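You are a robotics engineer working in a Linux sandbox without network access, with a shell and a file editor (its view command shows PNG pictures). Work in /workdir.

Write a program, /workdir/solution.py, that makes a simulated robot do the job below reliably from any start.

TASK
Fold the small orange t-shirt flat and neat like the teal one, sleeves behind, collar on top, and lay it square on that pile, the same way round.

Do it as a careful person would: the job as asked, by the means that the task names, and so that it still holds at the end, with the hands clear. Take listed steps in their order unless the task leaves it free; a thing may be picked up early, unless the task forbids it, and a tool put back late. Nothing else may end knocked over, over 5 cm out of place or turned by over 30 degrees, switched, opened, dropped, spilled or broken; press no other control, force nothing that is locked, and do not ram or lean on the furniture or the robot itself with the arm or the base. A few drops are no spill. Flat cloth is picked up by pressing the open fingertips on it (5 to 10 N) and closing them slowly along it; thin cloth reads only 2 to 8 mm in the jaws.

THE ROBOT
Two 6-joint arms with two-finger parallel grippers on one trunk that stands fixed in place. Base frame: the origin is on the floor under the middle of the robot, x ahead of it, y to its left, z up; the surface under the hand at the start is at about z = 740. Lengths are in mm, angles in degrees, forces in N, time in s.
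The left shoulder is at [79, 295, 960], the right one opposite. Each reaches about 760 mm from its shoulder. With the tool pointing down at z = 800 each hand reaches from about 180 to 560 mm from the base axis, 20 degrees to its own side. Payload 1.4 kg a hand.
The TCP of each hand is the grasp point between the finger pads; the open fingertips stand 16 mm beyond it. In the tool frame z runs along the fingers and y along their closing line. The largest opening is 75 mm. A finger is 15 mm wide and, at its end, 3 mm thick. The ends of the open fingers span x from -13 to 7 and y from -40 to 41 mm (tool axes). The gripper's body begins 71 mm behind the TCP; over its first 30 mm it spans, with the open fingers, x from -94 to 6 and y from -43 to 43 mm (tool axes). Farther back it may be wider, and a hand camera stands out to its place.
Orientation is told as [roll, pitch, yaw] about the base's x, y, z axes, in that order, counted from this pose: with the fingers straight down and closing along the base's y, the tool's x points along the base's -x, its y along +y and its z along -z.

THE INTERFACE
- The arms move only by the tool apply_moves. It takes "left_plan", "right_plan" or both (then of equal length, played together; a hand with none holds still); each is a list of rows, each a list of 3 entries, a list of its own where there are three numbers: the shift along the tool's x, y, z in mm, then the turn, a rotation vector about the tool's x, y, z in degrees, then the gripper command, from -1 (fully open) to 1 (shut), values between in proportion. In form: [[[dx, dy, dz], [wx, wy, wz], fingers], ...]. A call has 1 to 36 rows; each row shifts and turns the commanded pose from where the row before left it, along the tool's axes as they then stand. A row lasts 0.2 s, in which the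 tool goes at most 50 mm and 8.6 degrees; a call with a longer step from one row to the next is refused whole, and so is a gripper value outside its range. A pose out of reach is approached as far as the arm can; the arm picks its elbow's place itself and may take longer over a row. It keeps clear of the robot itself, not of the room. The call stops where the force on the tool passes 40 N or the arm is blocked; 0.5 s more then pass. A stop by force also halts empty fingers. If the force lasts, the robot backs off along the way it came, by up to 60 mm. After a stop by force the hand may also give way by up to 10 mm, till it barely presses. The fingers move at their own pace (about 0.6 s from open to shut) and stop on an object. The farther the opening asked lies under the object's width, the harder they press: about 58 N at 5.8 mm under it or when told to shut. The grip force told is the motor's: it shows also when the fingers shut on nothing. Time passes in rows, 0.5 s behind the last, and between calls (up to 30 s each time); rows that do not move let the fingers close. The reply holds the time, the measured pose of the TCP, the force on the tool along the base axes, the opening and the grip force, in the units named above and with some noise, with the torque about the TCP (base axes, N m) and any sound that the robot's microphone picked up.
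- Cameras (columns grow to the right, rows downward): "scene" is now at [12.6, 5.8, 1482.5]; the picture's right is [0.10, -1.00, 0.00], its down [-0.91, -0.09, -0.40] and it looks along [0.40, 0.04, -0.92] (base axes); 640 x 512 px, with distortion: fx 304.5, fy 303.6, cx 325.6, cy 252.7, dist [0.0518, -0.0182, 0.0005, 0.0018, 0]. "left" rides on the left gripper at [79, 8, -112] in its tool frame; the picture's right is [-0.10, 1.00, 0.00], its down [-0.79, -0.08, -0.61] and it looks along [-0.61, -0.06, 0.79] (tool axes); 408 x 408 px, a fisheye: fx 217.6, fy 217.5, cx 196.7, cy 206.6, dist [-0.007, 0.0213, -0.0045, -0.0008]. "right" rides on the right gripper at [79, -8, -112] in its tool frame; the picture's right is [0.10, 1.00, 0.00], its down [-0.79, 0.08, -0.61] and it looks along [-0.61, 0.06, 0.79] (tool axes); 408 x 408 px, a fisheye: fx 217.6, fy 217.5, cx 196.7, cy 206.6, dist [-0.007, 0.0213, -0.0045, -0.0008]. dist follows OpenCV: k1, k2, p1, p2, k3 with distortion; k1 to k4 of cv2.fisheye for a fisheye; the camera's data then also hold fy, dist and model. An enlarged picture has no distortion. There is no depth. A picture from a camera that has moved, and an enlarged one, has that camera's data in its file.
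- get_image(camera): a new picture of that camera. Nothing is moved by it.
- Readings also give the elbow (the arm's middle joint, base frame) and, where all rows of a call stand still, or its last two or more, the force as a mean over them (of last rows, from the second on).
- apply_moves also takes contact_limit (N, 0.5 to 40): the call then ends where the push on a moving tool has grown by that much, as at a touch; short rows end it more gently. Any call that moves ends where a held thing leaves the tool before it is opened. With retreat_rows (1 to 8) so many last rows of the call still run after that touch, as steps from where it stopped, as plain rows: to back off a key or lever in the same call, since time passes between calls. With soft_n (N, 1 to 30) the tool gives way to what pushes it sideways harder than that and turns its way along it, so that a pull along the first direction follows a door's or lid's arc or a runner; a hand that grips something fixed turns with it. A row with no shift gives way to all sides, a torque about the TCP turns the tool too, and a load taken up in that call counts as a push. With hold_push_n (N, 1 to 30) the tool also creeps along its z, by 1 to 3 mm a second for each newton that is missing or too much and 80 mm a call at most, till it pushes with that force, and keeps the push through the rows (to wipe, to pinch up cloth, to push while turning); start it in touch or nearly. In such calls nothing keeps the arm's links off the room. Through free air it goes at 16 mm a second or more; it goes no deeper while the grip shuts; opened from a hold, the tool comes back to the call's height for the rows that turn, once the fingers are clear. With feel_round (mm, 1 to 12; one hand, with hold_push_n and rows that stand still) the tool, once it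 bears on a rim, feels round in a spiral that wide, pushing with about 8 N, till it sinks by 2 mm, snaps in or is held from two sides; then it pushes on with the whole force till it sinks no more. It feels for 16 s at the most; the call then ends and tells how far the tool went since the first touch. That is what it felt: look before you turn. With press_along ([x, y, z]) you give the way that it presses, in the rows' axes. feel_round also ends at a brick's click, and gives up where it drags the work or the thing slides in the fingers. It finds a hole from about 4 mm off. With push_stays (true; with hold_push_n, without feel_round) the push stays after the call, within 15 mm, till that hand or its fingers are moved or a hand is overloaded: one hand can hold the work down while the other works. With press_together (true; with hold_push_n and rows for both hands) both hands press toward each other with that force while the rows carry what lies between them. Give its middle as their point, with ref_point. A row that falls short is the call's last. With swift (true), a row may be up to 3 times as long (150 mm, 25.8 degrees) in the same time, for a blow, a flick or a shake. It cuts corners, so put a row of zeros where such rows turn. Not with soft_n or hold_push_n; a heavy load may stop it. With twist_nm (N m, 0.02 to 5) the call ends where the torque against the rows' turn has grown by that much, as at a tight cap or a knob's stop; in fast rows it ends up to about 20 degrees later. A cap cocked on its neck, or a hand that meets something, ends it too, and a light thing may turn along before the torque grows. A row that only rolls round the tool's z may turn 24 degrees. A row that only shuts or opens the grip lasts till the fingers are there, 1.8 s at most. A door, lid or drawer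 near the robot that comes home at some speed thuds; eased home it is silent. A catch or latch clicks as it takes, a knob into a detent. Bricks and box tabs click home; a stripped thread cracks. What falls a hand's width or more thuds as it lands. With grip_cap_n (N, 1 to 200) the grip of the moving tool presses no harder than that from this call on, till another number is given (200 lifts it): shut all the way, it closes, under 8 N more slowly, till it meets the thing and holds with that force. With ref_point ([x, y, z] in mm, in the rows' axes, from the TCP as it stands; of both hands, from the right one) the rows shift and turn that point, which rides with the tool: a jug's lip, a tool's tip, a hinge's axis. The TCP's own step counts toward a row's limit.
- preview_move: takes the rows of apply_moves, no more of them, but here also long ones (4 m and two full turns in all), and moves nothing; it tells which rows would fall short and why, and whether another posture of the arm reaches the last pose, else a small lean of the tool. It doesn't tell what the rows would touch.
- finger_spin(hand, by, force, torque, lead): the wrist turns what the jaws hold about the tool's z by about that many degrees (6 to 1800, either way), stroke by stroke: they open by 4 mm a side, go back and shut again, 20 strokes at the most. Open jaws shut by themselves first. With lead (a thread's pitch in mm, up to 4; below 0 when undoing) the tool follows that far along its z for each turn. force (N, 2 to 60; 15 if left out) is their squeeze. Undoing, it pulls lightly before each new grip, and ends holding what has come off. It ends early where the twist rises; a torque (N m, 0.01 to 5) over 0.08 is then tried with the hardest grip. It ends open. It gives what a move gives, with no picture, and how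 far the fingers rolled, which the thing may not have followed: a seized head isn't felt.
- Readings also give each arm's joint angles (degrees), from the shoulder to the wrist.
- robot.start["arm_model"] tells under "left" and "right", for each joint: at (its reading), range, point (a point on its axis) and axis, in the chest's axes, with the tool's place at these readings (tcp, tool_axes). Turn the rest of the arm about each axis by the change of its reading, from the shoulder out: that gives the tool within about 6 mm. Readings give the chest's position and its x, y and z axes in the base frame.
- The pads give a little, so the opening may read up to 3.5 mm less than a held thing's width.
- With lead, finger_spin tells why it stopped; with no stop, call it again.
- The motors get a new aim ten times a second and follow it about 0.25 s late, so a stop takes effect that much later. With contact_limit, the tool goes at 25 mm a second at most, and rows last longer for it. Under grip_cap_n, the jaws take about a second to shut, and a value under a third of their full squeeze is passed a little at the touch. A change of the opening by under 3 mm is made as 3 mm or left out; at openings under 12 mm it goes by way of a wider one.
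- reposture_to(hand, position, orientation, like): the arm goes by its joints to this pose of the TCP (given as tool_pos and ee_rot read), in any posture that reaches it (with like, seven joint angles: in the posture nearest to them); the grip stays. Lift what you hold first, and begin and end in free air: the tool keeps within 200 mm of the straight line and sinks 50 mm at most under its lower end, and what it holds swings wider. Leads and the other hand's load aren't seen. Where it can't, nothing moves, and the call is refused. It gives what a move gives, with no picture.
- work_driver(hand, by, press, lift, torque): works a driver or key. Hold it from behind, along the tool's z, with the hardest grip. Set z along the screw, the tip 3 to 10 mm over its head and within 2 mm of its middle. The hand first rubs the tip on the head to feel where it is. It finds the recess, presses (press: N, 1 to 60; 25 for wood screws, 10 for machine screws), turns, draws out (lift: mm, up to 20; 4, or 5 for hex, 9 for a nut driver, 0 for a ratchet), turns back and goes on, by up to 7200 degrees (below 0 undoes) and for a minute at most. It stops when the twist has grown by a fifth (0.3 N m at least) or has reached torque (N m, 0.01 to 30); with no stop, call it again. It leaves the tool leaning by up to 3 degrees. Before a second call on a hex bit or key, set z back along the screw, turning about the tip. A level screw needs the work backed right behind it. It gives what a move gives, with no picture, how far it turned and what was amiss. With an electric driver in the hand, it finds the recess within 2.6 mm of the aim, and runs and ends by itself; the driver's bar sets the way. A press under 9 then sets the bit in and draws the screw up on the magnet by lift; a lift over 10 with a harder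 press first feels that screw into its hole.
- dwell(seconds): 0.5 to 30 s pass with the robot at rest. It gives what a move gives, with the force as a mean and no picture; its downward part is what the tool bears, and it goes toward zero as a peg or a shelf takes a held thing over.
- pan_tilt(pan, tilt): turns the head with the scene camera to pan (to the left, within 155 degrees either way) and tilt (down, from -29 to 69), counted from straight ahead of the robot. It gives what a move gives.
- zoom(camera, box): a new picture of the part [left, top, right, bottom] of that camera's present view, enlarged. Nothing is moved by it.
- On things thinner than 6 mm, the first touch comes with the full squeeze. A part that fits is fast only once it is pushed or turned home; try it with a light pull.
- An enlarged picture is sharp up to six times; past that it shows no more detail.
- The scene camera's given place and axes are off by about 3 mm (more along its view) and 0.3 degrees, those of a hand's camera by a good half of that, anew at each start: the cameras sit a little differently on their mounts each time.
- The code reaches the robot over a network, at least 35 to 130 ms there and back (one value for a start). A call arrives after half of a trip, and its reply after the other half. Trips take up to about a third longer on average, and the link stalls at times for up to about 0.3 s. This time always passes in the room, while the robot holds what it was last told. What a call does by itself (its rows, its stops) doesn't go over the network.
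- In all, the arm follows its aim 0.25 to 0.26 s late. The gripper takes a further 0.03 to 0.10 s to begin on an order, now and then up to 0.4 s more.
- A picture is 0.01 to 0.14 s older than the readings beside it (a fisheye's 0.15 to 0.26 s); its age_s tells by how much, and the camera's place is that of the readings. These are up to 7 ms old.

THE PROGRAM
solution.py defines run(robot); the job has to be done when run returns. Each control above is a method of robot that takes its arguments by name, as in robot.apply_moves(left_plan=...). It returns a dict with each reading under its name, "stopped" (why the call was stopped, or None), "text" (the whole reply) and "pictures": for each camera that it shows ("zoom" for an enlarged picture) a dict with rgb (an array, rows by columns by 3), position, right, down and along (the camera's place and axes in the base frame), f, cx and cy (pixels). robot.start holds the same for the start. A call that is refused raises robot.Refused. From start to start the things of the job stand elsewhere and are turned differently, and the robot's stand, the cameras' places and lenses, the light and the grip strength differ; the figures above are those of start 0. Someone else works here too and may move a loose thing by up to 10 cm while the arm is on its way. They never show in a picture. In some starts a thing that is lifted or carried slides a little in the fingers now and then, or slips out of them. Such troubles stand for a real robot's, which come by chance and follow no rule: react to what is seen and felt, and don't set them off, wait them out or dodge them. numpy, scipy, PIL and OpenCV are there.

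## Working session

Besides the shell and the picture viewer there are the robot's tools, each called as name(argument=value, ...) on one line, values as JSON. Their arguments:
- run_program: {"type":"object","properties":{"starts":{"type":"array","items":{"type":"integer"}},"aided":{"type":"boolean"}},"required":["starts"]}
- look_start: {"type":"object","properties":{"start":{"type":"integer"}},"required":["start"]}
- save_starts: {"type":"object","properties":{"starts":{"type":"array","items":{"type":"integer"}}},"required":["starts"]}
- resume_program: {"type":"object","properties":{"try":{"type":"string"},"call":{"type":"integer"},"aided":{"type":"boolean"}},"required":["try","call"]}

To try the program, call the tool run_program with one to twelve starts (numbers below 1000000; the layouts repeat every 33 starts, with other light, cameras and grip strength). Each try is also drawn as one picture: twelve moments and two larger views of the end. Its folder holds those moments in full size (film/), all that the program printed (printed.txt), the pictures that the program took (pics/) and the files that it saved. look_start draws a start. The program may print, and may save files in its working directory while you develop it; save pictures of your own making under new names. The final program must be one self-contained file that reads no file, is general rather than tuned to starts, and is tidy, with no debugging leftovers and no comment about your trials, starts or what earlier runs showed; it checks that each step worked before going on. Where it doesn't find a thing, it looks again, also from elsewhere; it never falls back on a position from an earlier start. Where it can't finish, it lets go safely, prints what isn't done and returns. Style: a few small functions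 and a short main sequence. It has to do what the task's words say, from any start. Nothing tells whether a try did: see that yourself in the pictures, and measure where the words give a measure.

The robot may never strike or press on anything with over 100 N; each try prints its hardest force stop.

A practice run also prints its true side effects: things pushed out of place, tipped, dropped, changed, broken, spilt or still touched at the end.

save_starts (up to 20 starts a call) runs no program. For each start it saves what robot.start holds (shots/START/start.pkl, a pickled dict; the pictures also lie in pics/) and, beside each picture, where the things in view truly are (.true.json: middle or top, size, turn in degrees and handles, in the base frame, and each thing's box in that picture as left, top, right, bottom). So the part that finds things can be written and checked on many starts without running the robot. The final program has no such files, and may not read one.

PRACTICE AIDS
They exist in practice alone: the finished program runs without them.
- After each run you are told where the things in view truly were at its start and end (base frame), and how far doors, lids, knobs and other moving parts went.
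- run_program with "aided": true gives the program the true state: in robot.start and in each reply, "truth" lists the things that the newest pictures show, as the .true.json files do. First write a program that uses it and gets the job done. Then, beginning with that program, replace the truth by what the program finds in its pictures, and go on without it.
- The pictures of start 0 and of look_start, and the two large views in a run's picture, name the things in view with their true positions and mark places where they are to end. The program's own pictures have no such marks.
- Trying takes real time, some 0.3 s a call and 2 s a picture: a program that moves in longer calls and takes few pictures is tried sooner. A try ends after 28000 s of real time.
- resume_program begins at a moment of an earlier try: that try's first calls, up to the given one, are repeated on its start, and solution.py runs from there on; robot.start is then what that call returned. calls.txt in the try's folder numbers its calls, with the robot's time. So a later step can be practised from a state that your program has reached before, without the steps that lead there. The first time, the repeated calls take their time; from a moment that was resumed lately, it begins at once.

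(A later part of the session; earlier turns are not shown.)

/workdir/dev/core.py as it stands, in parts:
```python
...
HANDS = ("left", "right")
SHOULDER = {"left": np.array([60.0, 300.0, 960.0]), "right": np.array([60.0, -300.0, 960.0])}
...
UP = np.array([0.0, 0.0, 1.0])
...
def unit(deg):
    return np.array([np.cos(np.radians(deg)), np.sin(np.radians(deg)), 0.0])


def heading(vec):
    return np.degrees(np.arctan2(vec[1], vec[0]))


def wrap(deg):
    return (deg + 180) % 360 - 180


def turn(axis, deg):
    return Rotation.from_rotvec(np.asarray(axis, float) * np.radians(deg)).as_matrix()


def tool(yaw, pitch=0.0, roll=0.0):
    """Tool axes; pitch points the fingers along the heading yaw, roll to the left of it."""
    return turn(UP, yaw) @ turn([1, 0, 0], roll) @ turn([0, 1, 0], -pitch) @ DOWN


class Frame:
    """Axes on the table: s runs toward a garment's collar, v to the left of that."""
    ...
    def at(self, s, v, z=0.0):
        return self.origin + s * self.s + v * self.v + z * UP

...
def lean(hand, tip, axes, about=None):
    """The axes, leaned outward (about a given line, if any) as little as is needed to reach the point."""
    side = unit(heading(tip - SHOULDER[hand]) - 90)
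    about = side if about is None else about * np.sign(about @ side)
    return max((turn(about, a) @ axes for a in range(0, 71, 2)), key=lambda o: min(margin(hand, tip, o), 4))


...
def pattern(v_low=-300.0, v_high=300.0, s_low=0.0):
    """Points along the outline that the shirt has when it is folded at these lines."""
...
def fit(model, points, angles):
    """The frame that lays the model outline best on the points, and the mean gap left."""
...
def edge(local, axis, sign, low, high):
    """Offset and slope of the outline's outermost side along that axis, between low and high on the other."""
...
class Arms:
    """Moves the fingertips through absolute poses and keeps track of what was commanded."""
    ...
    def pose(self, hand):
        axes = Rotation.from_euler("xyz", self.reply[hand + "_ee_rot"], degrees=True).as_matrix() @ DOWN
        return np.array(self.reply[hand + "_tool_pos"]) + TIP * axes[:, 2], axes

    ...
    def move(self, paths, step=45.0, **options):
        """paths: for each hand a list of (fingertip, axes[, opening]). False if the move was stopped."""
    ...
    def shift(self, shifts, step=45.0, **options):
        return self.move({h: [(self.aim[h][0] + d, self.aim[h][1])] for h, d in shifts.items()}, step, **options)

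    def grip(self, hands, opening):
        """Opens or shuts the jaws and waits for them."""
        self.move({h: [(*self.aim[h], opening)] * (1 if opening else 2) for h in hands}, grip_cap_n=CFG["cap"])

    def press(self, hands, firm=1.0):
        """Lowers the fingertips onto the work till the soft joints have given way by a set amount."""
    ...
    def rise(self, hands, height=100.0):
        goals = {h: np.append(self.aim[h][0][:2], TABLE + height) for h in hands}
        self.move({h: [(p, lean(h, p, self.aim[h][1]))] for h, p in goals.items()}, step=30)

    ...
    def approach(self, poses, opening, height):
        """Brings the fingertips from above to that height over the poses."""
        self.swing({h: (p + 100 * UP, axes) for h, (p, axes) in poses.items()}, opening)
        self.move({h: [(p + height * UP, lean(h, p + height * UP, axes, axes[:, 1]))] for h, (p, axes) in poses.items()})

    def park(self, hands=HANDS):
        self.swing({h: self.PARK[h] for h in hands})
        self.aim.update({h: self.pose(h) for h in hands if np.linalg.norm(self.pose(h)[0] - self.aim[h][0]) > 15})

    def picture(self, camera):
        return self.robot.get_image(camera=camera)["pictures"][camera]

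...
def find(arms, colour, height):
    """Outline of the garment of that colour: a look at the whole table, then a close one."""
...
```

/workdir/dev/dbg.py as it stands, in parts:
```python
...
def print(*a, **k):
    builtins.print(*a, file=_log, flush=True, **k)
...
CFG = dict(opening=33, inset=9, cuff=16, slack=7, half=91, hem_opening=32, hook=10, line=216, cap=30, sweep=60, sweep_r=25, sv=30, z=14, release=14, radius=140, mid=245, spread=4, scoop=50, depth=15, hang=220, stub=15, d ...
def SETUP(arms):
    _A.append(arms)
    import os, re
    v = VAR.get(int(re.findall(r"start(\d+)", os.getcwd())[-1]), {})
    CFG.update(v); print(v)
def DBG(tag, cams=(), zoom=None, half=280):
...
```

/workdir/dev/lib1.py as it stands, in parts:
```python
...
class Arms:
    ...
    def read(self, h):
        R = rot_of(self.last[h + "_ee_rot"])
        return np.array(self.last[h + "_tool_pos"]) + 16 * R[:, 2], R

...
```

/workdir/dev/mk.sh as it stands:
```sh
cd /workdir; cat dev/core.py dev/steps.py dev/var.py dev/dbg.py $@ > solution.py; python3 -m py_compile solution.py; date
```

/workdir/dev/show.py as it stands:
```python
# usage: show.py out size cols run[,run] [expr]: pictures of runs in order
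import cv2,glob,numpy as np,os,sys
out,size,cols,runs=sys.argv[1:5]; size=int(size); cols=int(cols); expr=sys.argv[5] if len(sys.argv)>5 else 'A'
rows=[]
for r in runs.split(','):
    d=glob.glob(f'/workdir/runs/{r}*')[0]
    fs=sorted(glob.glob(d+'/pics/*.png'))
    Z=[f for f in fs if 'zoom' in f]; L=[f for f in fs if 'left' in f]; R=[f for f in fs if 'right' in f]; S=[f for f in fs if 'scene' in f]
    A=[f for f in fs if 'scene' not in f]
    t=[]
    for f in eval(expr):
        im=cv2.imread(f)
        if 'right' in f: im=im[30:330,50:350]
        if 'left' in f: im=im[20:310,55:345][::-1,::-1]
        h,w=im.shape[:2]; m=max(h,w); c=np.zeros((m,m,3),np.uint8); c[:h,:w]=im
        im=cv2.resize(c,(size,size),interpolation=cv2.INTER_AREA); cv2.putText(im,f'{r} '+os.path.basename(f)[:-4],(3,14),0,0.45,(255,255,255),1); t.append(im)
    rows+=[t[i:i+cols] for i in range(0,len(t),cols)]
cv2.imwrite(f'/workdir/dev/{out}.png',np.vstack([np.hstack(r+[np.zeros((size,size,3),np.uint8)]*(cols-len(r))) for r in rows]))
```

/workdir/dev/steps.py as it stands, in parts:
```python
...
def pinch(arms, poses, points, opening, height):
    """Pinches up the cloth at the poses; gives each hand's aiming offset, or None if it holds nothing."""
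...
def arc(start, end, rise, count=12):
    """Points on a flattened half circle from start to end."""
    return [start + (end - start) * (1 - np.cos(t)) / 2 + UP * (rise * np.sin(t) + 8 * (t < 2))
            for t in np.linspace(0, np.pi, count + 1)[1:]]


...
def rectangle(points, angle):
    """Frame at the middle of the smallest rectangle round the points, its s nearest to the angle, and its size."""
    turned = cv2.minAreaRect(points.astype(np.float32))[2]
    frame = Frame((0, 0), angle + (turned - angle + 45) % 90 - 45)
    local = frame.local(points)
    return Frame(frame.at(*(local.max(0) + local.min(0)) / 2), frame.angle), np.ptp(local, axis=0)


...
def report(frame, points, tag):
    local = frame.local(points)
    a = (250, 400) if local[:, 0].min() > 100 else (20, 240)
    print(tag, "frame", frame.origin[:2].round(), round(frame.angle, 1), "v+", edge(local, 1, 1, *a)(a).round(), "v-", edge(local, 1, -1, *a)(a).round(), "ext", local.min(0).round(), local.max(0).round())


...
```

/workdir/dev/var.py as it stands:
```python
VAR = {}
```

View /workdir/dev/a.png

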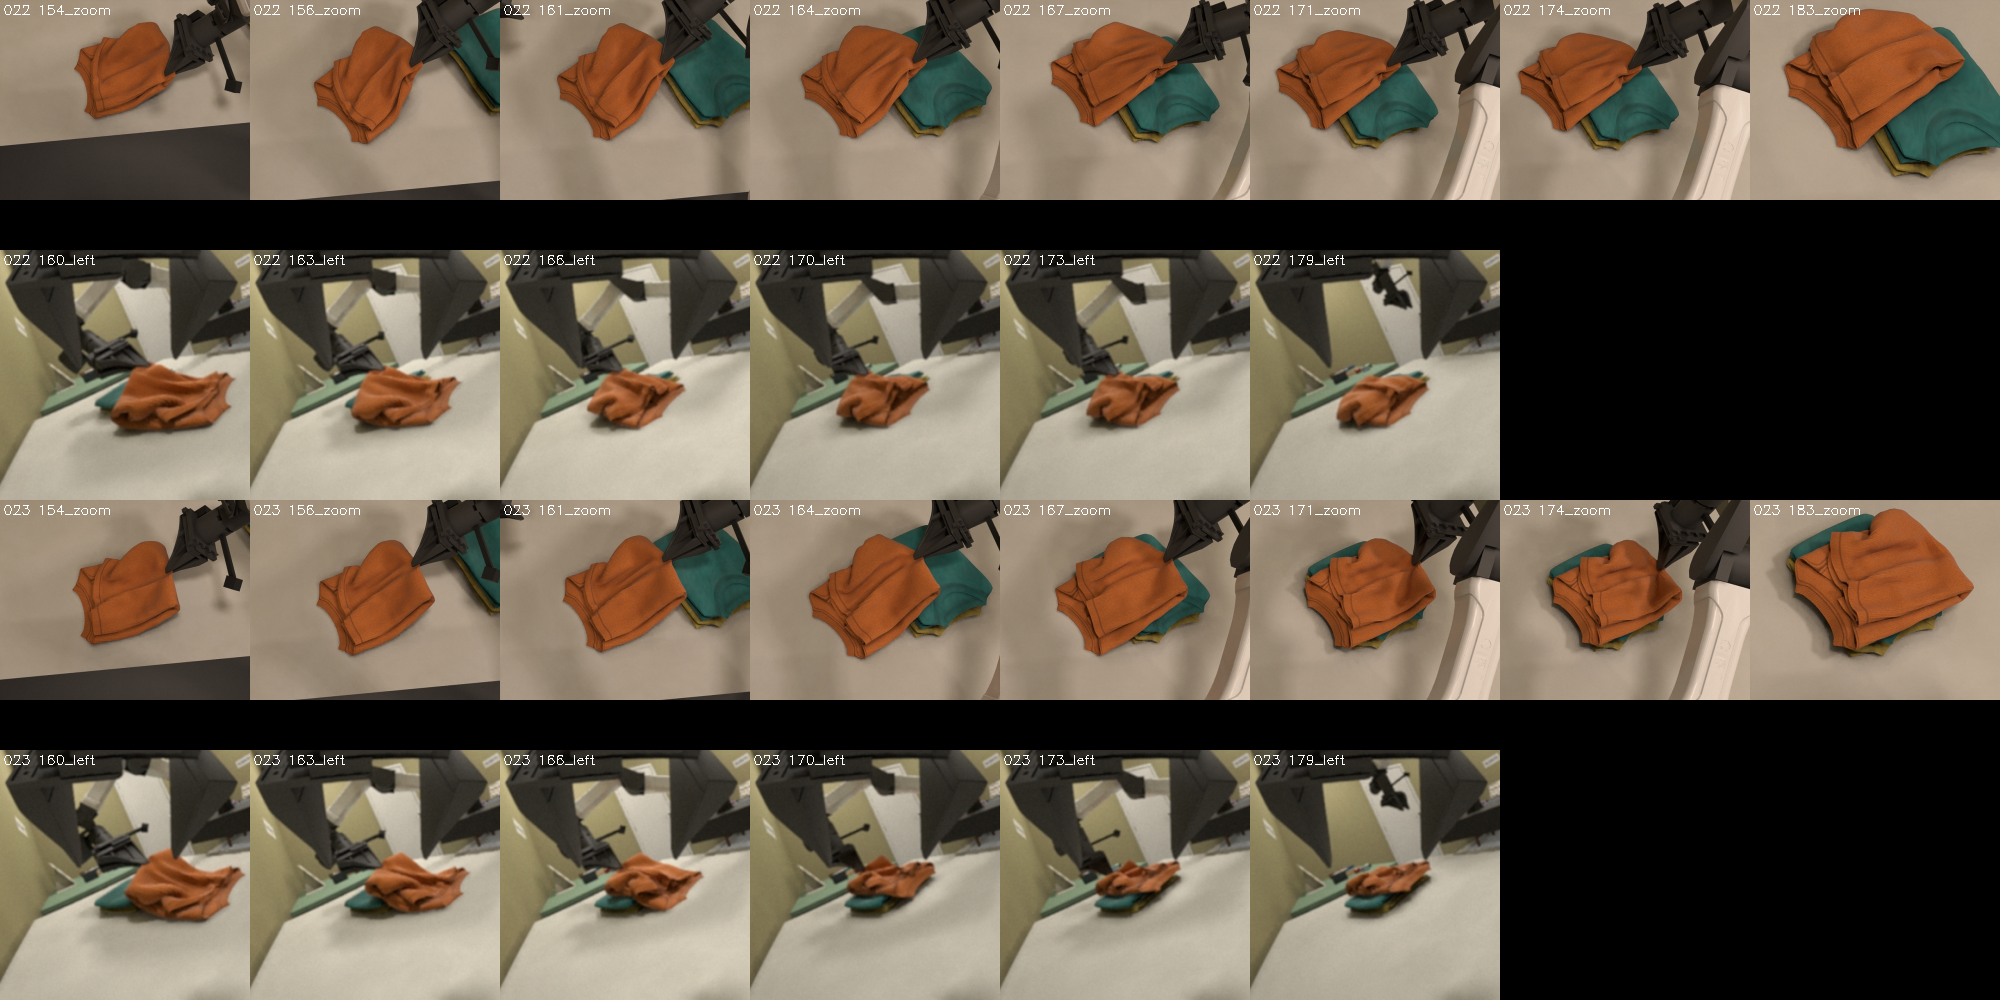

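```bash
cd /workdir/dev; cp exp.py exp_drag.py; python3 - <<'E'
s=open('exp.py').read()
i=s.index('def run')
s=s[:i]+'''def tilted(yaw, towards, angle):
    return turn(unit(towards - 90), angle) @ tool(yaw)

def fold_collar(arms, frame, points, line, V):
    opening = V["opening"]
    local = frame.local(points)
    poses, paths, wipes = {}, {}, {}
    for hand, side in (("right", 1), ("left", -1)):
        slant = V["slant"][hand]
        corner = np.array([V["s"], edge(local, 1, side, 330, 410)(415) - side * V["inset"]])
        out = np.array([np.cos(np.radians(slant)), side * np.sin(np.radians(slant))])
        middle, inner = corner - out * opening / 2, corner - out * opening
        start, end = frame.at(*middle), frame.at(2 * line - inner[0] + V["short"], inner[1] + side * V["taut"], V["z"])
        tips = [start] + arc(start, end, 0.75 * (inner[0] - line), 20)
        path = []
        for i, p in enumerate(tips):
            t = i / 20
            yaw = frame.angle - 90 + side * slant * np.cos(np.pi * t)
            towards = yaw + (0 if side > 0 else 0) if i == 0 else None
            towards = np.interp(t, [0, 0.25], [frame.angle - 90 + side * slant, frame.angle - 90 + side * V["apart"][hand]])
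            axes = tilted(yaw, towards, V["lean"][hand])
            axes = lean(hand, p, axes, axes[:, 1] if i == 0 else None)
            path.append((p + 3 * axes[:, 0], axes))
        poses[hand], paths[hand] = path[0], path[1:]
        wipes[hand] = -out[0] * frame.s + out[1] * frame.v
    offsets = pinch(arms, poses, points, opening, 7)
    if offsets is not None:
        for a, b in ((0, 6), (6, 11), (11, 16), (16, 20)):
            arms.move({h: [(p + offsets[h], o) for p, o in path[a:b]] for h, path in paths.items()})
            DBG("arc", zoom=frame.at(200, 0), half=240)
        DBG("over", cams=HANDS)
        arms.grip(HANDS, 14)
        ends = {h: arms.aim[h][0] + wipes[h] * V["wipe"] for h in HANDS}
        arms.move({h: [(p, lean(h, p, arms.aim[h][1]))] for h, p in ends.items()}, step=15)
        DBG("wiped", cams=HANDS)
    arms.rise(HANDS)
    arms.park()

def run(robot):
    arms = Arms(robot)
    SETUP(arms)
    half = CFG["half"]
    points = find(arms, "orange", 7)
    frame, gap = fit(pattern(-half, half), points, [90]); report(frame, points, "strip")
    V = dict(opening=33, slant=dict(right=45, left=45), s=418, inset=10, short=12, taut=5, z=26, apart=dict(right=70, left=80), lean=dict(right=25, left=25), wipe=50)
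    fold_collar(arms, frame, points, 212, V)
    box, dims = rectangle(find(arms, "orange", 14), 90)
    print("box", box.origin.round(), box.angle, dims.round())
'''
open('exp.py','w').write(s)
E
bash mk.sh dev/exp.py
```

```text
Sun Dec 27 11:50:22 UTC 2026
```

resume_program(try="011_start0", call=74)

```text
start 0: the program ran to its end; ended at 131 s after 31 calls; force stops 0; side effects: none; picture: runs/024_start0/film.png
truly, at the start (base frame, mm): small orange t-shirt middle [445.0, 68.0, 742.0], its own corners (two of the hem, then the upper outer ends) [[697.0, 201.0, 742.0], [652.0, -129.0, 742.0], [297.0, -167.0, 743.0], [366.0, 333.0, 743.0]], the middle of its top edge [244.0, 95.0, 742.0], 100% lying open; folded teal t-shirt middle [449.0, -390.0, 771.0], turned 114.0 degrees; folded yellow t-shirt middle [436.0, -386.0, 750.0], turned 112.0 degrees
truly, at the end (base frame, mm): small orange t-shirt middle [348.0, 42.0, 747.0], its own corners (two of the hem, then the upper outer ends) [[402.0, -183.0, 773.0], [304.0, -179.0, 766.0], [403.0, 142.0, 757.0], [305.0, 155.0, 761.0]], the middle of its top edge [341.0, 242.0, 742.0], 54% lying open; folded teal t-shirt middle [449.0, -390.0, 771.0], turned 114.0 degrees; folded yellow t-shirt middle [436.0, -386.0, 750.0], turned 112.0 degrees
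```

```bash
cd /workdir; cat runs/024*/log.txt | cut -c1-250; cd dev;  python3 show.py a 330 5 024 "A[2:]"
```

```text
{}
strip frame [ 343. -187.] 89.9 v+ [88. 91.] v- [-88. -90.] ext [  1. -91.] [444.  91.]
  stopped: None ['left hand out of reach, approached as far as the arm can: row 25 (row 25: the arm would meet the other arm; short by 10.0 mm and 2.0 degrees)', 'right hand out of reach, approached as far as the arm can: row 25 (row 25: the arm woul
  stopped: None ['left hand out of reach, approached as far as the arm can: row 1 (row 1: the arm would meet the other arm; short by 27.0 mm and 2.0 degrees)']
  stopped: None ["right hand out of reach, approached as far as the arm can: row 2 (row 2: the arm would meet the robot's body; short by 7.0 mm and 0.0 degrees)"]
  stopped: None ["right hand out of reach, approached as far as the arm can: row 1 (row 1: the arm would meet the robot's body; short by 9.0 mm and 0.0 degrees)"]
  stopped: None ["right hand out of reach, approached as far as the arm can: row 1 (row 1: the arm would meet the robot's body; short by 10.0 mm and 0.0 degrees)"]
  stopped: None ["right hand out of reach, approached as far as the arm can: row 1 (row 1: the arm would meet the robot's body; short by 10.0 mm and 0.0 degrees)"]
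pressed {'right': [-16.0, -16.0], 'left': [-16.0, 21.0]} t=111/18 | l [410 210 764] e[0 0 0] F[1 0 1] w32.5 | r [269 223 783] e[0 0 0] F[-1 -2  1] w32.5
  stopped: None ["right hand out of reach, approached as far as the arm can: row 1 (row 1: the arm would meet the robot's body; short by 22.0 mm and 0.0 degrees)"]
  stopped: None ['left hand out of reach, approached as far as the arm can: row 1 (row 1: the arm would meet the other arm; short by 4.0 mm and 0.0 degrees)', "right hand out of reach, approached as far as the arm can: row 1 (row 1: the arm would mee
  stopped: stopped in row 2 (right hand): the arm was blocked (forearm on the other arm); the commanded pose is now the measured on []
  stopped: None ["right hand out of reach, approached as far as the arm can: row 1 (row 1: the arm would meet the robot's body; short by 10.0 mm and 0.0 degrees)"]
  stopped: None ["right hand out of reach, approached as far as the arm can: row 1 (row 1: the arm would meet the robot's body; short by 10.0 mm and 0.0 degrees)"]
pressed {'right': [-7.0, -16.0], 'left': [14.0, -1.0]} t=115/30 | l [400 226 746] e[0 0 0] F[0 0 1] w32.5 | r [261 223 782] e[0 0 0] F[0 0 0] w32.5
  stopped: None ["right hand out of reach, approached as far as the arm can: row 1 (row 1: the arm would meet the robot's body; short by 21.0 mm and 0.0 degrees)"]
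  stopped: None ["right hand out of reach, approached as far as the arm can: row 1 (row 1: the arm would meet the robot's body; short by 27.0 mm and 0.0 degrees)"]
  stopped: None ["right hand out of reach, approached as far as the arm can: row 1 (row 1: the arm would meet the robot's body; short by 11.0 mm and 0.0 degrees)"]
  stopped: None ["right hand out of reach, approached as far as the arm can: row 1 (row 1: the arm would meet the robot's body; short by 11.0 mm and 0.0 degrees)"]
  stopped: None ["right hand out of reach, approached as far as the arm can: row 1 (row 1: the arm would meet the robot's body; short by 10.0 mm and 0.0 degrees)"]
pressed {'right': [-7.0, -16.0], 'left': [-7.0, 1.0]} t=120/45 | l [419 223 746] e[0 0 0] F[0 0 2] w32.5 | r [261 223 782] e[0 0 0] F[-1  0  0] w32.5
  stopped: None ["right hand out of reach, approached as far as the arm can: row 1 (row 1: the arm would meet the robot's body; short by 24.0 mm and 0.0 degrees)"]
lifted t=123/67 | l [412 224 749] e[0 0 0] F[ 1 -1 -1] w2.0 | r [262 224 782] e[0 0 0] F[-1  2  0] w0.0
box [341.  35. 740.] 89.6869125366211 [440. 182.]
```

View /workdir/dev/a.png

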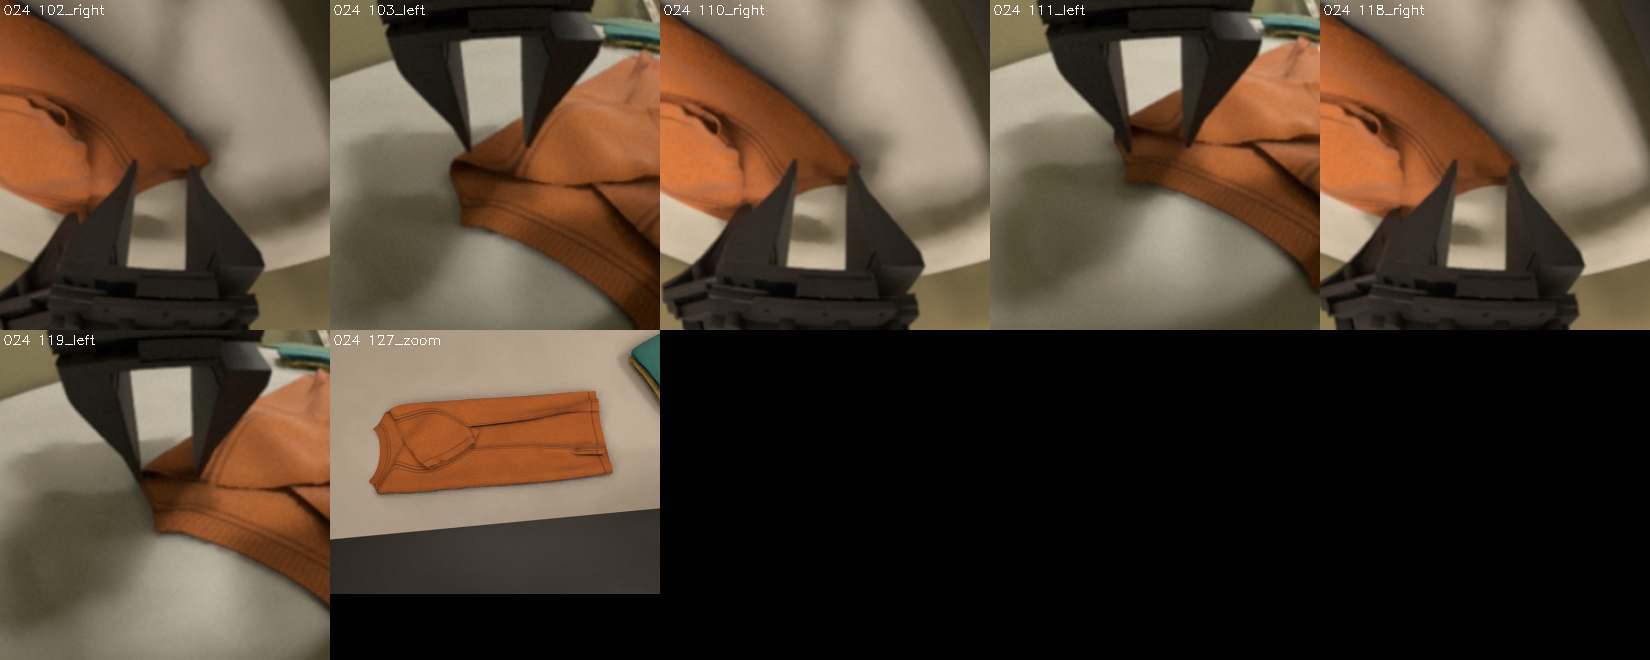

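```bash
cd /workdir/dev; python3 - <<'E'
s=open('exp.py').read()
i=s.index('def fold_collar')
s=s[:i]+'''def slide2(arms, frame, goal, spots, shape, spread=0.0, low=(215, -np.inf)):
    swing = wrap(goal.angle - frame.angle)
    middle = np.mean(list(spots.values()), 0)
    start, end = frame.at(*middle), goal.at(*middle)
    shares = np.linspace(0, 1, int(max(abs(swing) / 7, np.linalg.norm(end - start) / 25, 2)) + 2)
    rim = np.c_[shape - start[:2], np.zeros(len(shape))]
    centres = [start + t * (end - start) for t in shares]
    for t, centre in zip(shares[1:], centres[1:]):
        centre[:2] = np.maximum(centre[:2], low - (rim @ turn(UP, swing * t).T).min(0)[:2])
    paths = {}
    for hand, spot in spots.items():
        arm = frame.at(*spot) - start
        tips = [c + turn(UP, swing * t) @ arm * (1 + spread * min(4 * t, 1) / np.linalg.norm(arm)) for c, t in zip(centres, shares)]
        yaw = heading(tips[len(tips) // 2] - SHOULDER[hand]) - swing / 2
        paths[hand] = [(p, lean(hand, p, tool(yaw + swing * t))) for p, t in zip(tips, shares)]
    arms.approach({h: p[0] for h, p in paths.items()}, 0, 30)
    arms.press(HANDS, firm=0.7)
    DBG("pressed")
    arms.move({h: [(np.append(p[:2], arms.aim[h][0][2]), axes) for p, axes in path[1:]] for h, path in paths.items()})
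    DBG("slid")
    lag = {h: (arms.aim[h][0] - arms.pose(h)[0]) * [1, 1, 0] for h in HANDS}
    arms.shift(lag, step=20)
    arms.shift({h: 30 * UP - lag[h] for h in HANDS}, step=20)
    arms.rise(HANDS)
    arms.park()

def fold_collar(arms, frame, points, line, V):
    opening = V["opening"]
    local = frame.local(points)
    poses, paths, wipes = {}, {}, {}
    for hand, side in (("left", 1), ("right", -1)):
        slant = V["slant"]
        corner = np.array([V["s"], edge(local, 1, side, 330, 410)(415) - side * V["inset"]])
        out = np.array([np.cos(np.radians(slant)), side * np.sin(np.radians(slant))])
        middle, inner = corner - out * opening / 2, corner - out * opening
        start, end = frame.at(*middle), frame.at(2 * line - inner[0] + V["short"], inner[1] + side * V["taut"], V["z"])
        tips = [start] + arc(start, end, 0.75 * (inner[0] - line), 20)
        path = []
        for i, p in enumerate(tips):
            t = i / 20
            yaw = frame.angle - side * (90 - slant * np.cos(np.pi * t))
            towards = frame.angle - side * np.interp(t, [0, 0.4], [90 - slant, V["apart"]])
            axes = tilted(yaw, towards, V["lean"])
            axes = lean(hand, p, axes, axes[:, 1] if i == 0 else None)
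            path.append((p + 3 * axes[:, 0], axes))
        poses[hand], paths[hand] = path[0], path[1:]
        wipes[hand] = -out[0] * frame.s + out[1] * frame.v
    offsets = pinch(arms, poses, points, opening, 7)
    if offsets is not None:
        for a, b in ((0, 6), (6, 11), (11, 16), (16, 20)):
            arms.move({h: [(p + offsets[h], o) for p, o in path[a:b]] for h, path in paths.items()})
            DBG("arc", zoom=frame.at(200, 0), half=240)
        DBG("over", cams=HANDS)
        arms.grip(HANDS, 14)
        ends = {h: arms.aim[h][0] + wipes[h] * V["wipe"] for h in HANDS}
        arms.move({h: [(p, lean(h, p, arms.aim[h][1]))] for h, p in ends.items()}, step=15)
        DBG("wiped", cams=HANDS)
    arms.rise(HANDS)
    arms.park()

def run(robot):
    arms = Arms(robot)
    SETUP(arms)
    half = CFG["half"]
    points = find(arms, "orange", 7)
    frame, gap = fit(pattern(-half, half), points, [0, 90]); report(frame, points, "strip")
    if frame.angle > 45:
        slide2(arms, frame, Frame((220, 10), 0), {"left": (380, 0), "right": (50, 0)}, points, 2)
        points = find(arms, "orange", 7)
        frame, gap = fit(pattern(-half, half), points, [0]); report(frame, points, "radial")
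    V = dict(opening=33, slant=50, s=418, inset=10, short=12, taut=5, z=26, apart=72, lean=36, wipe=45)
    fold_collar(arms, frame, points, 212, V)
    box, dims = rectangle(find(arms, "orange", 14), 0)
    print("box", box.origin.round(), box.angle, dims.round())
'''
open('exp.py','w').write(s)
E
bash mk.sh dev/exp.py
```

```text
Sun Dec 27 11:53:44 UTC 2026
```

resume_program(try="011_start0", call=74)

```text
start 0: the program ran to its end; ended at 156 s after 50 calls; force stops 0; side effects: none; picture: runs/025_start0/film.png
truly, at the start (base frame, mm): small orange t-shirt middle [445.0, 68.0, 742.0], its own corners (two of the hem, then the upper outer ends) [[697.0, 201.0, 742.0], [652.0, -129.0, 742.0], [297.0, -167.0, 743.0], [366.0, 333.0, 743.0]], the middle of its top edge [244.0, 95.0, 742.0], 100% lying open; folded teal t-shirt middle [449.0, -390.0, 771.0], turned 114.0 degrees; folded yellow t-shirt middle [436.0, -386.0, 750.0], turned 112.0 degrees
truly, at the end (base frame, mm): small orange t-shirt middle [346.0, -2.0, 757.0], its own corners (two of the hem, then the upper outer ends) [[253.0, -44.0, 756.0], [256.0, 27.0, 750.0], [364.0, 27.0, 746.0], [345.0, -31.0, 753.0]], the middle of its top edge [247.0, -25.0, 751.0], 27% lying open; folded teal t-shirt middle [449.0, -390.0, 771.0], turned 114.0 degrees; folded yellow t-shirt middle [436.0, -386.0, 750.0], turned 112.0 degrees
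```

```bash
cd /workdir; cat runs/025*/log.txt | cut -c1-250; cd dev;  python3 show.py a 330 5 025 "A[2:]"
```

```text
{}
strip frame [ 343. -187.] 89.9 v+ [88. 91.] v- [-88. -90.] ext [  1. -91.] [444.  91.]
pressed t=109/22 | l [345 193 742] e[2 0 9] F[0 1 6] w0.0 | r [ 351 -137  743] e[8 0 9] F[-1 -1  4] w0.0
slid t=113/53 | l [609  12 746] e[ 7  2 12] F[-4  2  4] w0.0 | r [277   3 744] e[ 9 -7 11] F[-1 -2  5] w0.0
radial frame [228. -10.] 5.2 v+ [84. 91.] v- [-87. -89.] ext [  2. -89.] [440.  90.]
pressed {'left': [-13.0, 6.0], 'right': [-3.0, 0.0]} t=130/125 | l [635  89 745] e[11  2 20] F[-4  1  5] w33.0 | r [645 -37 758] e[15 -6 22] F[-3 -2  4] w33.0
pressed {'left': [-5.0, 3.0]} t=133/157 | l [622  93 746] e[11  0 19] F[0 0 2] w33.0 | r [645 -37 758] e[15 -6 22] F[-3 -2  3] w33.0
pressed {'left': [8.0, -3.0]} t=136/188 | l [616  95 746] e[10 -1 19] F[-1 -1  3] w33.0 | r [645 -37 758] e[15 -5 22] F[-3 -1  3] w33.0
lifted t=140/224 | l [606  95 747] e[  0  -1 -11] F[ 1 -1 -1] w3.0 | r [643 -35 760] e[13 -4  2] F[2 2 0] w3.8
arc t=142/246 | l [546  86 857] e[ 5  0 -7] F[1 0 0] w3.0 | r [579 -49 865] e[ 9 -6  2] F[2 1 1] w3.8
arc t=144/265 | l [407  71 895] e[ 0 -1 -3] F[2 0 0] w3.0 | r [441 -55 896] e[ 7 -2 -2] F[3 2 0] w3.5
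arc t=146/285 | l [289  61 842] e[ 0  3 -2] F[-1 -2 -1] w3.0 | r [322 -63 844] e[ 6 -2  0] F[ 0  0 -1] w3.5
  stopped: None ["left hand out of reach, approached as far as the arm can: row 3 (row 3: the arm would meet the robot's body; short by 12.0 mm and 1.0 degrees)"]
arc t=147/298 | l [261  56 800] e[0 0 0] F[1 0 1] w3.0 | r [293 -64 791] e[0 0 0] F[ 0 -2  2] w3.5
over t=147/300 | l [261  56 800] e[0 0 0] F[1 0 1] w3.0 | r [293 -64 791] e[0 0 0] F[ 0 -2  2] w3.5
  stopped: stopped in row 1 (left hand): the arm was blocked (arm near the robot's body); the commanded pose is now the measured on ["left hand out of reach, approached as far as the arm can: row 1 (row 1: the arm would meet the robot's body; short b
wiped t=149/315 | l [262  56 800] e[0 0 0] F[0 0 0] w14.0 | r [293 -65 791] e[0 0 0] F[0 0 0] w13.5
box [327.  -5. 740.] 10.70400619506836 [227. 212.]
```

View /workdir/dev/a.png

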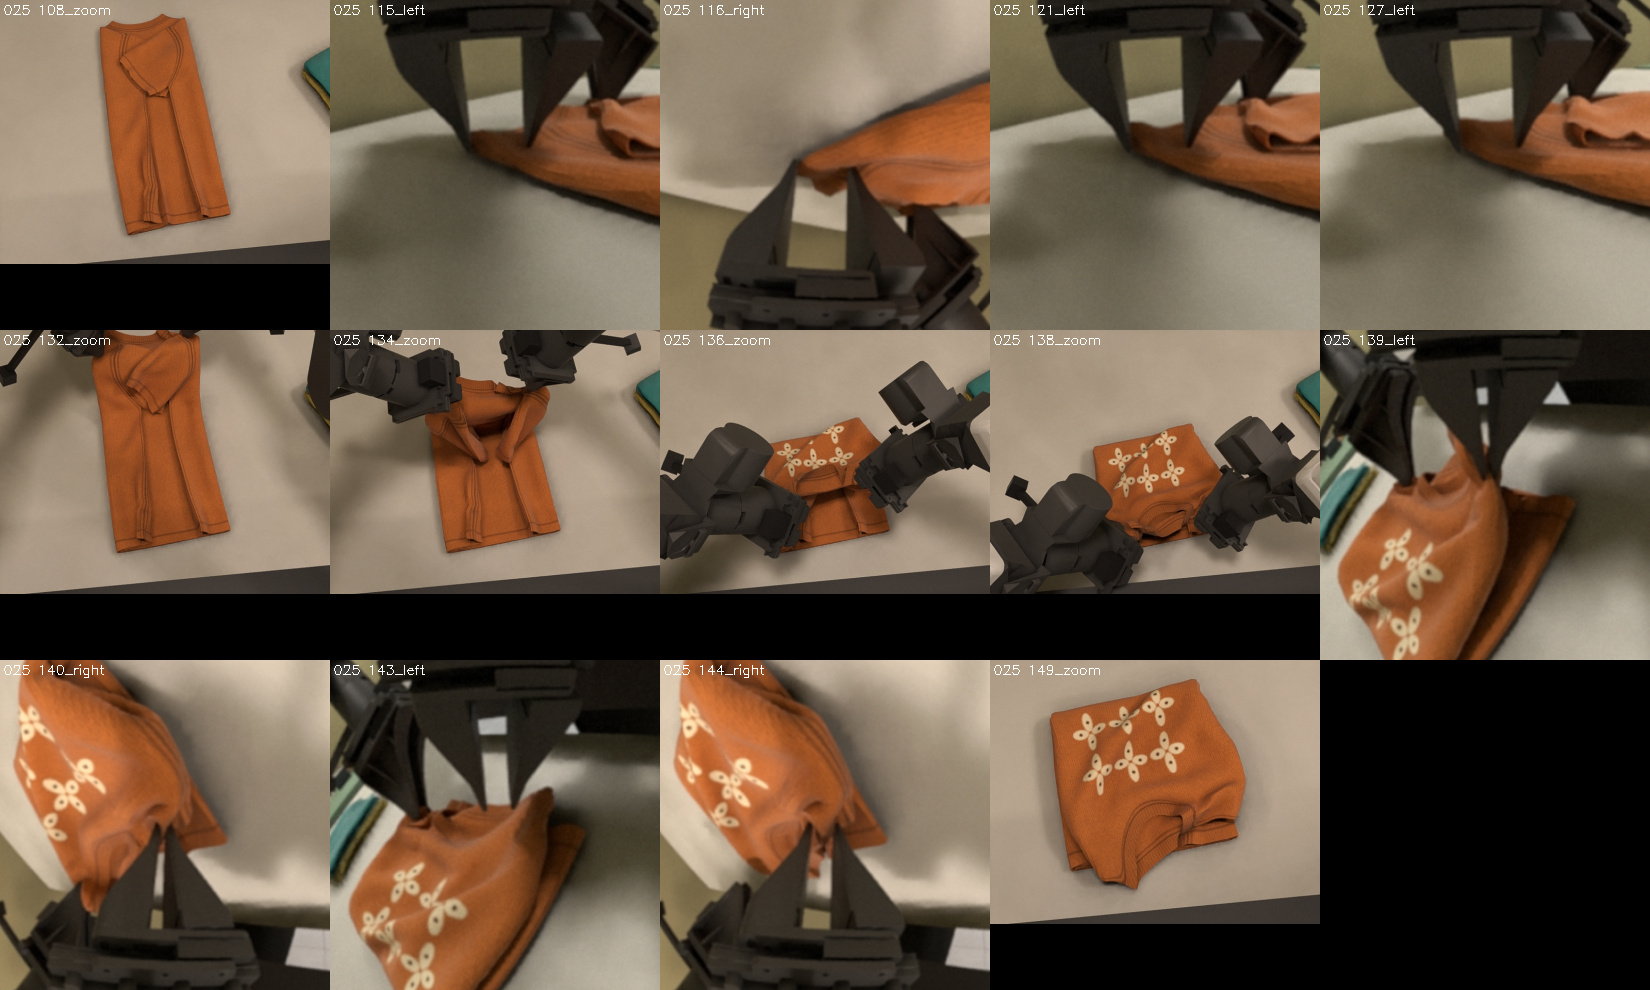

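```bash
cd /workdir/dev; cp exp.py exp_collar.py; python3 - <<'E'
s=open('exp.py').read()
i=s.index('def run')
s=s[:i]+'''def run(robot):
    arms = Arms(robot)
    SETUP(arms)
    arms.swing({"left": (np.array([400.0, 100, 900]), tilted(-90, -90, 30))})
    base = arms.aim["left"]
    for z in (765, 830):
      for yaw in (-140, -115, -90):
        for towards in (-72, -90, -105):
            out = []
            for ln in (20, 30, 40):
                arms.aim["left"] = base
                o = tilted(yaw, towards, ln)
                rows = arms.rows("left", 1, np.array([340.0, 65, z]), o) + arms.rows("left", 32, np.array([180.0, 65, z]), o)
                t = robot.preview_move(left_plan=rows)["text"]
                m = re.search(r"row (\\d+): ([^;]*)", t)
                out.append((340 - 5 * (int(m.group(1)) - 1), m.group(2)[-12:]) if m else t[:50])
            print(z, yaw, towards, out)
    print(t)
'''
open('exp.py','w').write(s)
E
bash mk.sh dev/exp.py
```

```text
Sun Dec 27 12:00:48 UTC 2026
```

resume_program(try="011_start0", call=74)

```text
start 0: the program ran to its end; ended at 109 s after 55 calls; force stops 0; side effects: none; picture: runs/026_start0/film.png
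truly, at the start (base frame, mm): small orange t-shirt middle [445.0, 68.0, 742.0], its own corners (two of the hem, then the upper outer ends) [[697.0, 201.0, 742.0], [652.0, -129.0, 742.0], [297.0, -167.0, 743.0], [366.0, 333.0, 743.0]], the middle of its top edge [244.0, 95.0, 742.0], 100% lying open; folded teal t-shirt middle [449.0, -390.0, 771.0], turned 114.0 degrees; folded yellow t-shirt middle [436.0, -386.0, 750.0], turned 112.0 degrees
truly, at the end (base frame, mm): small orange t-shirt middle [347.0, 41.0, 747.0], its own corners (two of the hem, then the upper outer ends) [[406.0, -185.0, 768.0], [304.0, -179.0, 766.0], [396.0, 141.0, 760.0], [302.0, 149.0, 765.0]], the middle of its top edge [341.0, 242.0, 742.0], 52% lying open; folded teal t-shirt middle [449.0, -390.0, 771.0], turned 114.0 degrees; folded yellow t-shirt middle [436.0, -386.0, 750.0], turned 112.0 degrees
```

```bash
cd /workdir; cat runs/026*/log.txt | cut -c1-350; grep -n "zoom" runs/025*/calls.txt | tail -8
```

```text
{}
765 -140 -72 [(265, "robot's body"), (265, "robot's body"), (270, "robot's body")]
765 -140 -90 [(255, "robot's body"), (255, "robot's body"), (255, "robot's body")]
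765 -140 -105 [(245, "robot's body"), (240, "robot's body"), (235, "robot's body")]
765 -115 -72 [(245, "robot's body"), (250, "robot's body"), (255, "robot's body")]
765 -115 -90 [(225, "robot's body"), (225, "robot's body"), (220, "robot's body")]
765 -115 -105 [(215, "robot's body"), (210, "robot's body"), (200, "robot's body")]
765 -90 -72 [(205, "robot's body"), (210, "robot's body"), (220, "robot's body")]
765 -90 -90 [(195, "robot's body"), (195, "robot's body"), (195, "robot's body")]
765 -90 -105 [(190, "robot's body"), (185, "robot's body"), (180, "robot's body")]
830 -140 -72 [(195, "robot's body"), (200, "robot's body"), (210, "robot's body")]
830 -140 -90 [(190, "robot's body"), (190, "robot's body"), (190, "robot's body")]
830 -140 -105 [(185, "robot's body"), (180, "robot's body"), (180, "robot's body")]
830 -115 -72 [(185, "robot's body"), (185, "robot's body"), (190, "robot's body")]
830 -115 -90 [(180, "robot's body"), (180, "robot's body"), (180, "robot's body")]
830 -115 -105 ['every row is in reach', 'every row is in reach', 'every row is in reach']
830 -90 -72 [(180, "robot's body"), (180, "robot's body"), (190, "robot's body")]
830 -90 -90 ['every row is in reach', 'every row is in reach', (180, "robot's body")]
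830 -90 -105 ['every row is in reach', 'every row is in reach', 'every row is in reach']
every row is in reach
74:74 101.2 s zoom
76:76 101.3 s zoom
87:87 120.8 s zoom
108:108 142.3 s zoom
110:110 144.0 s zoom
112:112 145.8 s zoom
114:114 147.1 s zoom
124:124 156.2 s zoom
```

```bash
cd /workdir/dev; cp exp_collar.py exp.py; python3 - <<'E'
s=open('exp.py').read()
s=s.replace('''slant * np.cos(np.pi * t))''','''np.interp(t, [0, 0.5, 1], [slant, 0, -V["end"]]))''')
s=s.replace('''wipes[hand] = -out[0] * frame.s + out[1] * frame.v''','''wipes[hand] = -unit(frame.angle - side * V["wdir"])''')
s=s.replace('[(p + offsets[h], o) for p, o in path[a:b]]','[(p + offsets[h] * max(0, 1 - (a + i) / 10), o) for i, (p, o) in enumerate(path[a:b])]')
s=s.replace('apart=72, lean=36, wipe=45)','apart=90, lean=34, wipe=40, end=20, wdir=35)')
s=s.replace('''    box, dims = rectangle(find(arms, "orange", 14), 0)
''','''    box, dims = rectangle(find(arms, "orange", 14), 0)
    arms.swing({"left": (box.at(20, 220, 50), tool(-90, 42))}, 75); arms.picture("left"); arms.park()
''')
open('exp.py','w').write(s)
E
bash mk.sh dev/exp.py
```

```text
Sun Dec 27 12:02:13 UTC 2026
```

resume_program(try="025_start0", call=87)

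```text
start 0: the program ran to its end; ended at 165 s after 44 calls; force stops 0; side effects: none; picture: runs/027_start0/film.png
truly, at the start (base frame, mm): small orange t-shirt middle [445.0, 68.0, 742.0], its own corners (two of the hem, then the upper outer ends) [[697.0, 201.0, 742.0], [652.0, -129.0, 742.0], [297.0, -167.0, 743.0], [366.0, 333.0, 743.0]], the middle of its top edge [244.0, 95.0, 742.0], 100% lying open; folded teal t-shirt middle [449.0, -390.0, 771.0], turned 114.0 degrees; folded yellow t-shirt middle [436.0, -386.0, 750.0], turned 112.0 degrees
truly, at the end (base frame, mm): small orange t-shirt middle [325.0, -19.0, 755.0], its own corners (two of the hem, then the upper outer ends) [[241.0, -54.0, 754.0], [249.0, 32.0, 755.0], [360.0, 4.0, 745.0], [328.0, -57.0, 750.0]], the middle of its top edge [201.0, -18.0, 742.0], 29% lying open; folded teal t-shirt middle [449.0, -390.0, 771.0], turned 114.0 degrees; folded yellow t-shirt middle [436.0, -386.0, 750.0], turned 112.0 degrees
```

```bash
cd /workdir; cat runs/027*/log.txt | cut -c1-250; cd dev;  python3 show.py a 380 5 027 "A[-10:]"
```

```text
{}
strip frame [227. -10.] 5.3 v+ [84. 91.] v- [-87. -89.] ext [  2. -89.] [440.  90.]
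pressed {'left': [-11.0, 7.0], 'right': [-3.0, -12.0]} t=130/187 | l [629  90 747] e[ 7 -2 21] F[-1  0  2] w33.0 | r [642 -35 760] e[ 3  8 22] F[-1  0  2] w33.0
pressed {'left': [1.0, -2.0], 'right': [-1.0, -12.0]} t=135/261 | l [618  95 746] e[ 7 -4 20] F[0 0 1] w33.0 | r [640 -44 760] e[ 4 11 22] F[1 0 3] w33.0
pressed {'right': [7.0, 1.0]} t=137/293 | l [618  94 746] e[ 6 -5 20] F[-2  1  3] w33.0 | r [637 -57 758] e[ 2 10 20] F[2 1 1] w33.0
lifted t=141/319 | l [608  94 751] e[-3 -5 -7] F[ 2 -2 -1] w3.0 | r [635 -55 760] e[ 0 12  2] F[3 2 0] w4.0
arc t=143/333 | l [549  83 863] e[ 2 -2 -1] F[ 0 -1 -1] w2.8 | r [559 -52 857] e[-3  2 -7] F[-2  0  0] w3.8
arc t=145/348 | l [415  65 900] e[ 0 -4  2] F[ 3 -2  0] w2.8 | r [423 -53 899] e[-4  2  1] F[3 1 1] w3.8
arc t=146/366 | l [297  53 846] e[ 1 -2  2] F[2 0 0] w2.8 | r [305 -62 845] e[-2  2  2] F[2 0 0] w3.8
arc t=148/381 | l [262  46 771] e[ 0 -4  6] F[0 1 1] w2.8 | r [273 -62 771] e[0 3 6] F[-1 -1  2] w3.8
over t=148/384 | l [262  46 771] e[ 0 -4  6] F[0 1 1] w2.8 | r [273 -62 771] e[0 3 6] F[-1 -1  2] w3.8
wiped t=150/404 | l [227  68 767] e[-1 -3  2] F[ 1 -1 -1] w13.8 | r [241 -88 766] e[-2  3  1] F[ 0  1 -2] w13.8
box [306. -19. 740.] 3.3664603233337402 [237. 202.]
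```

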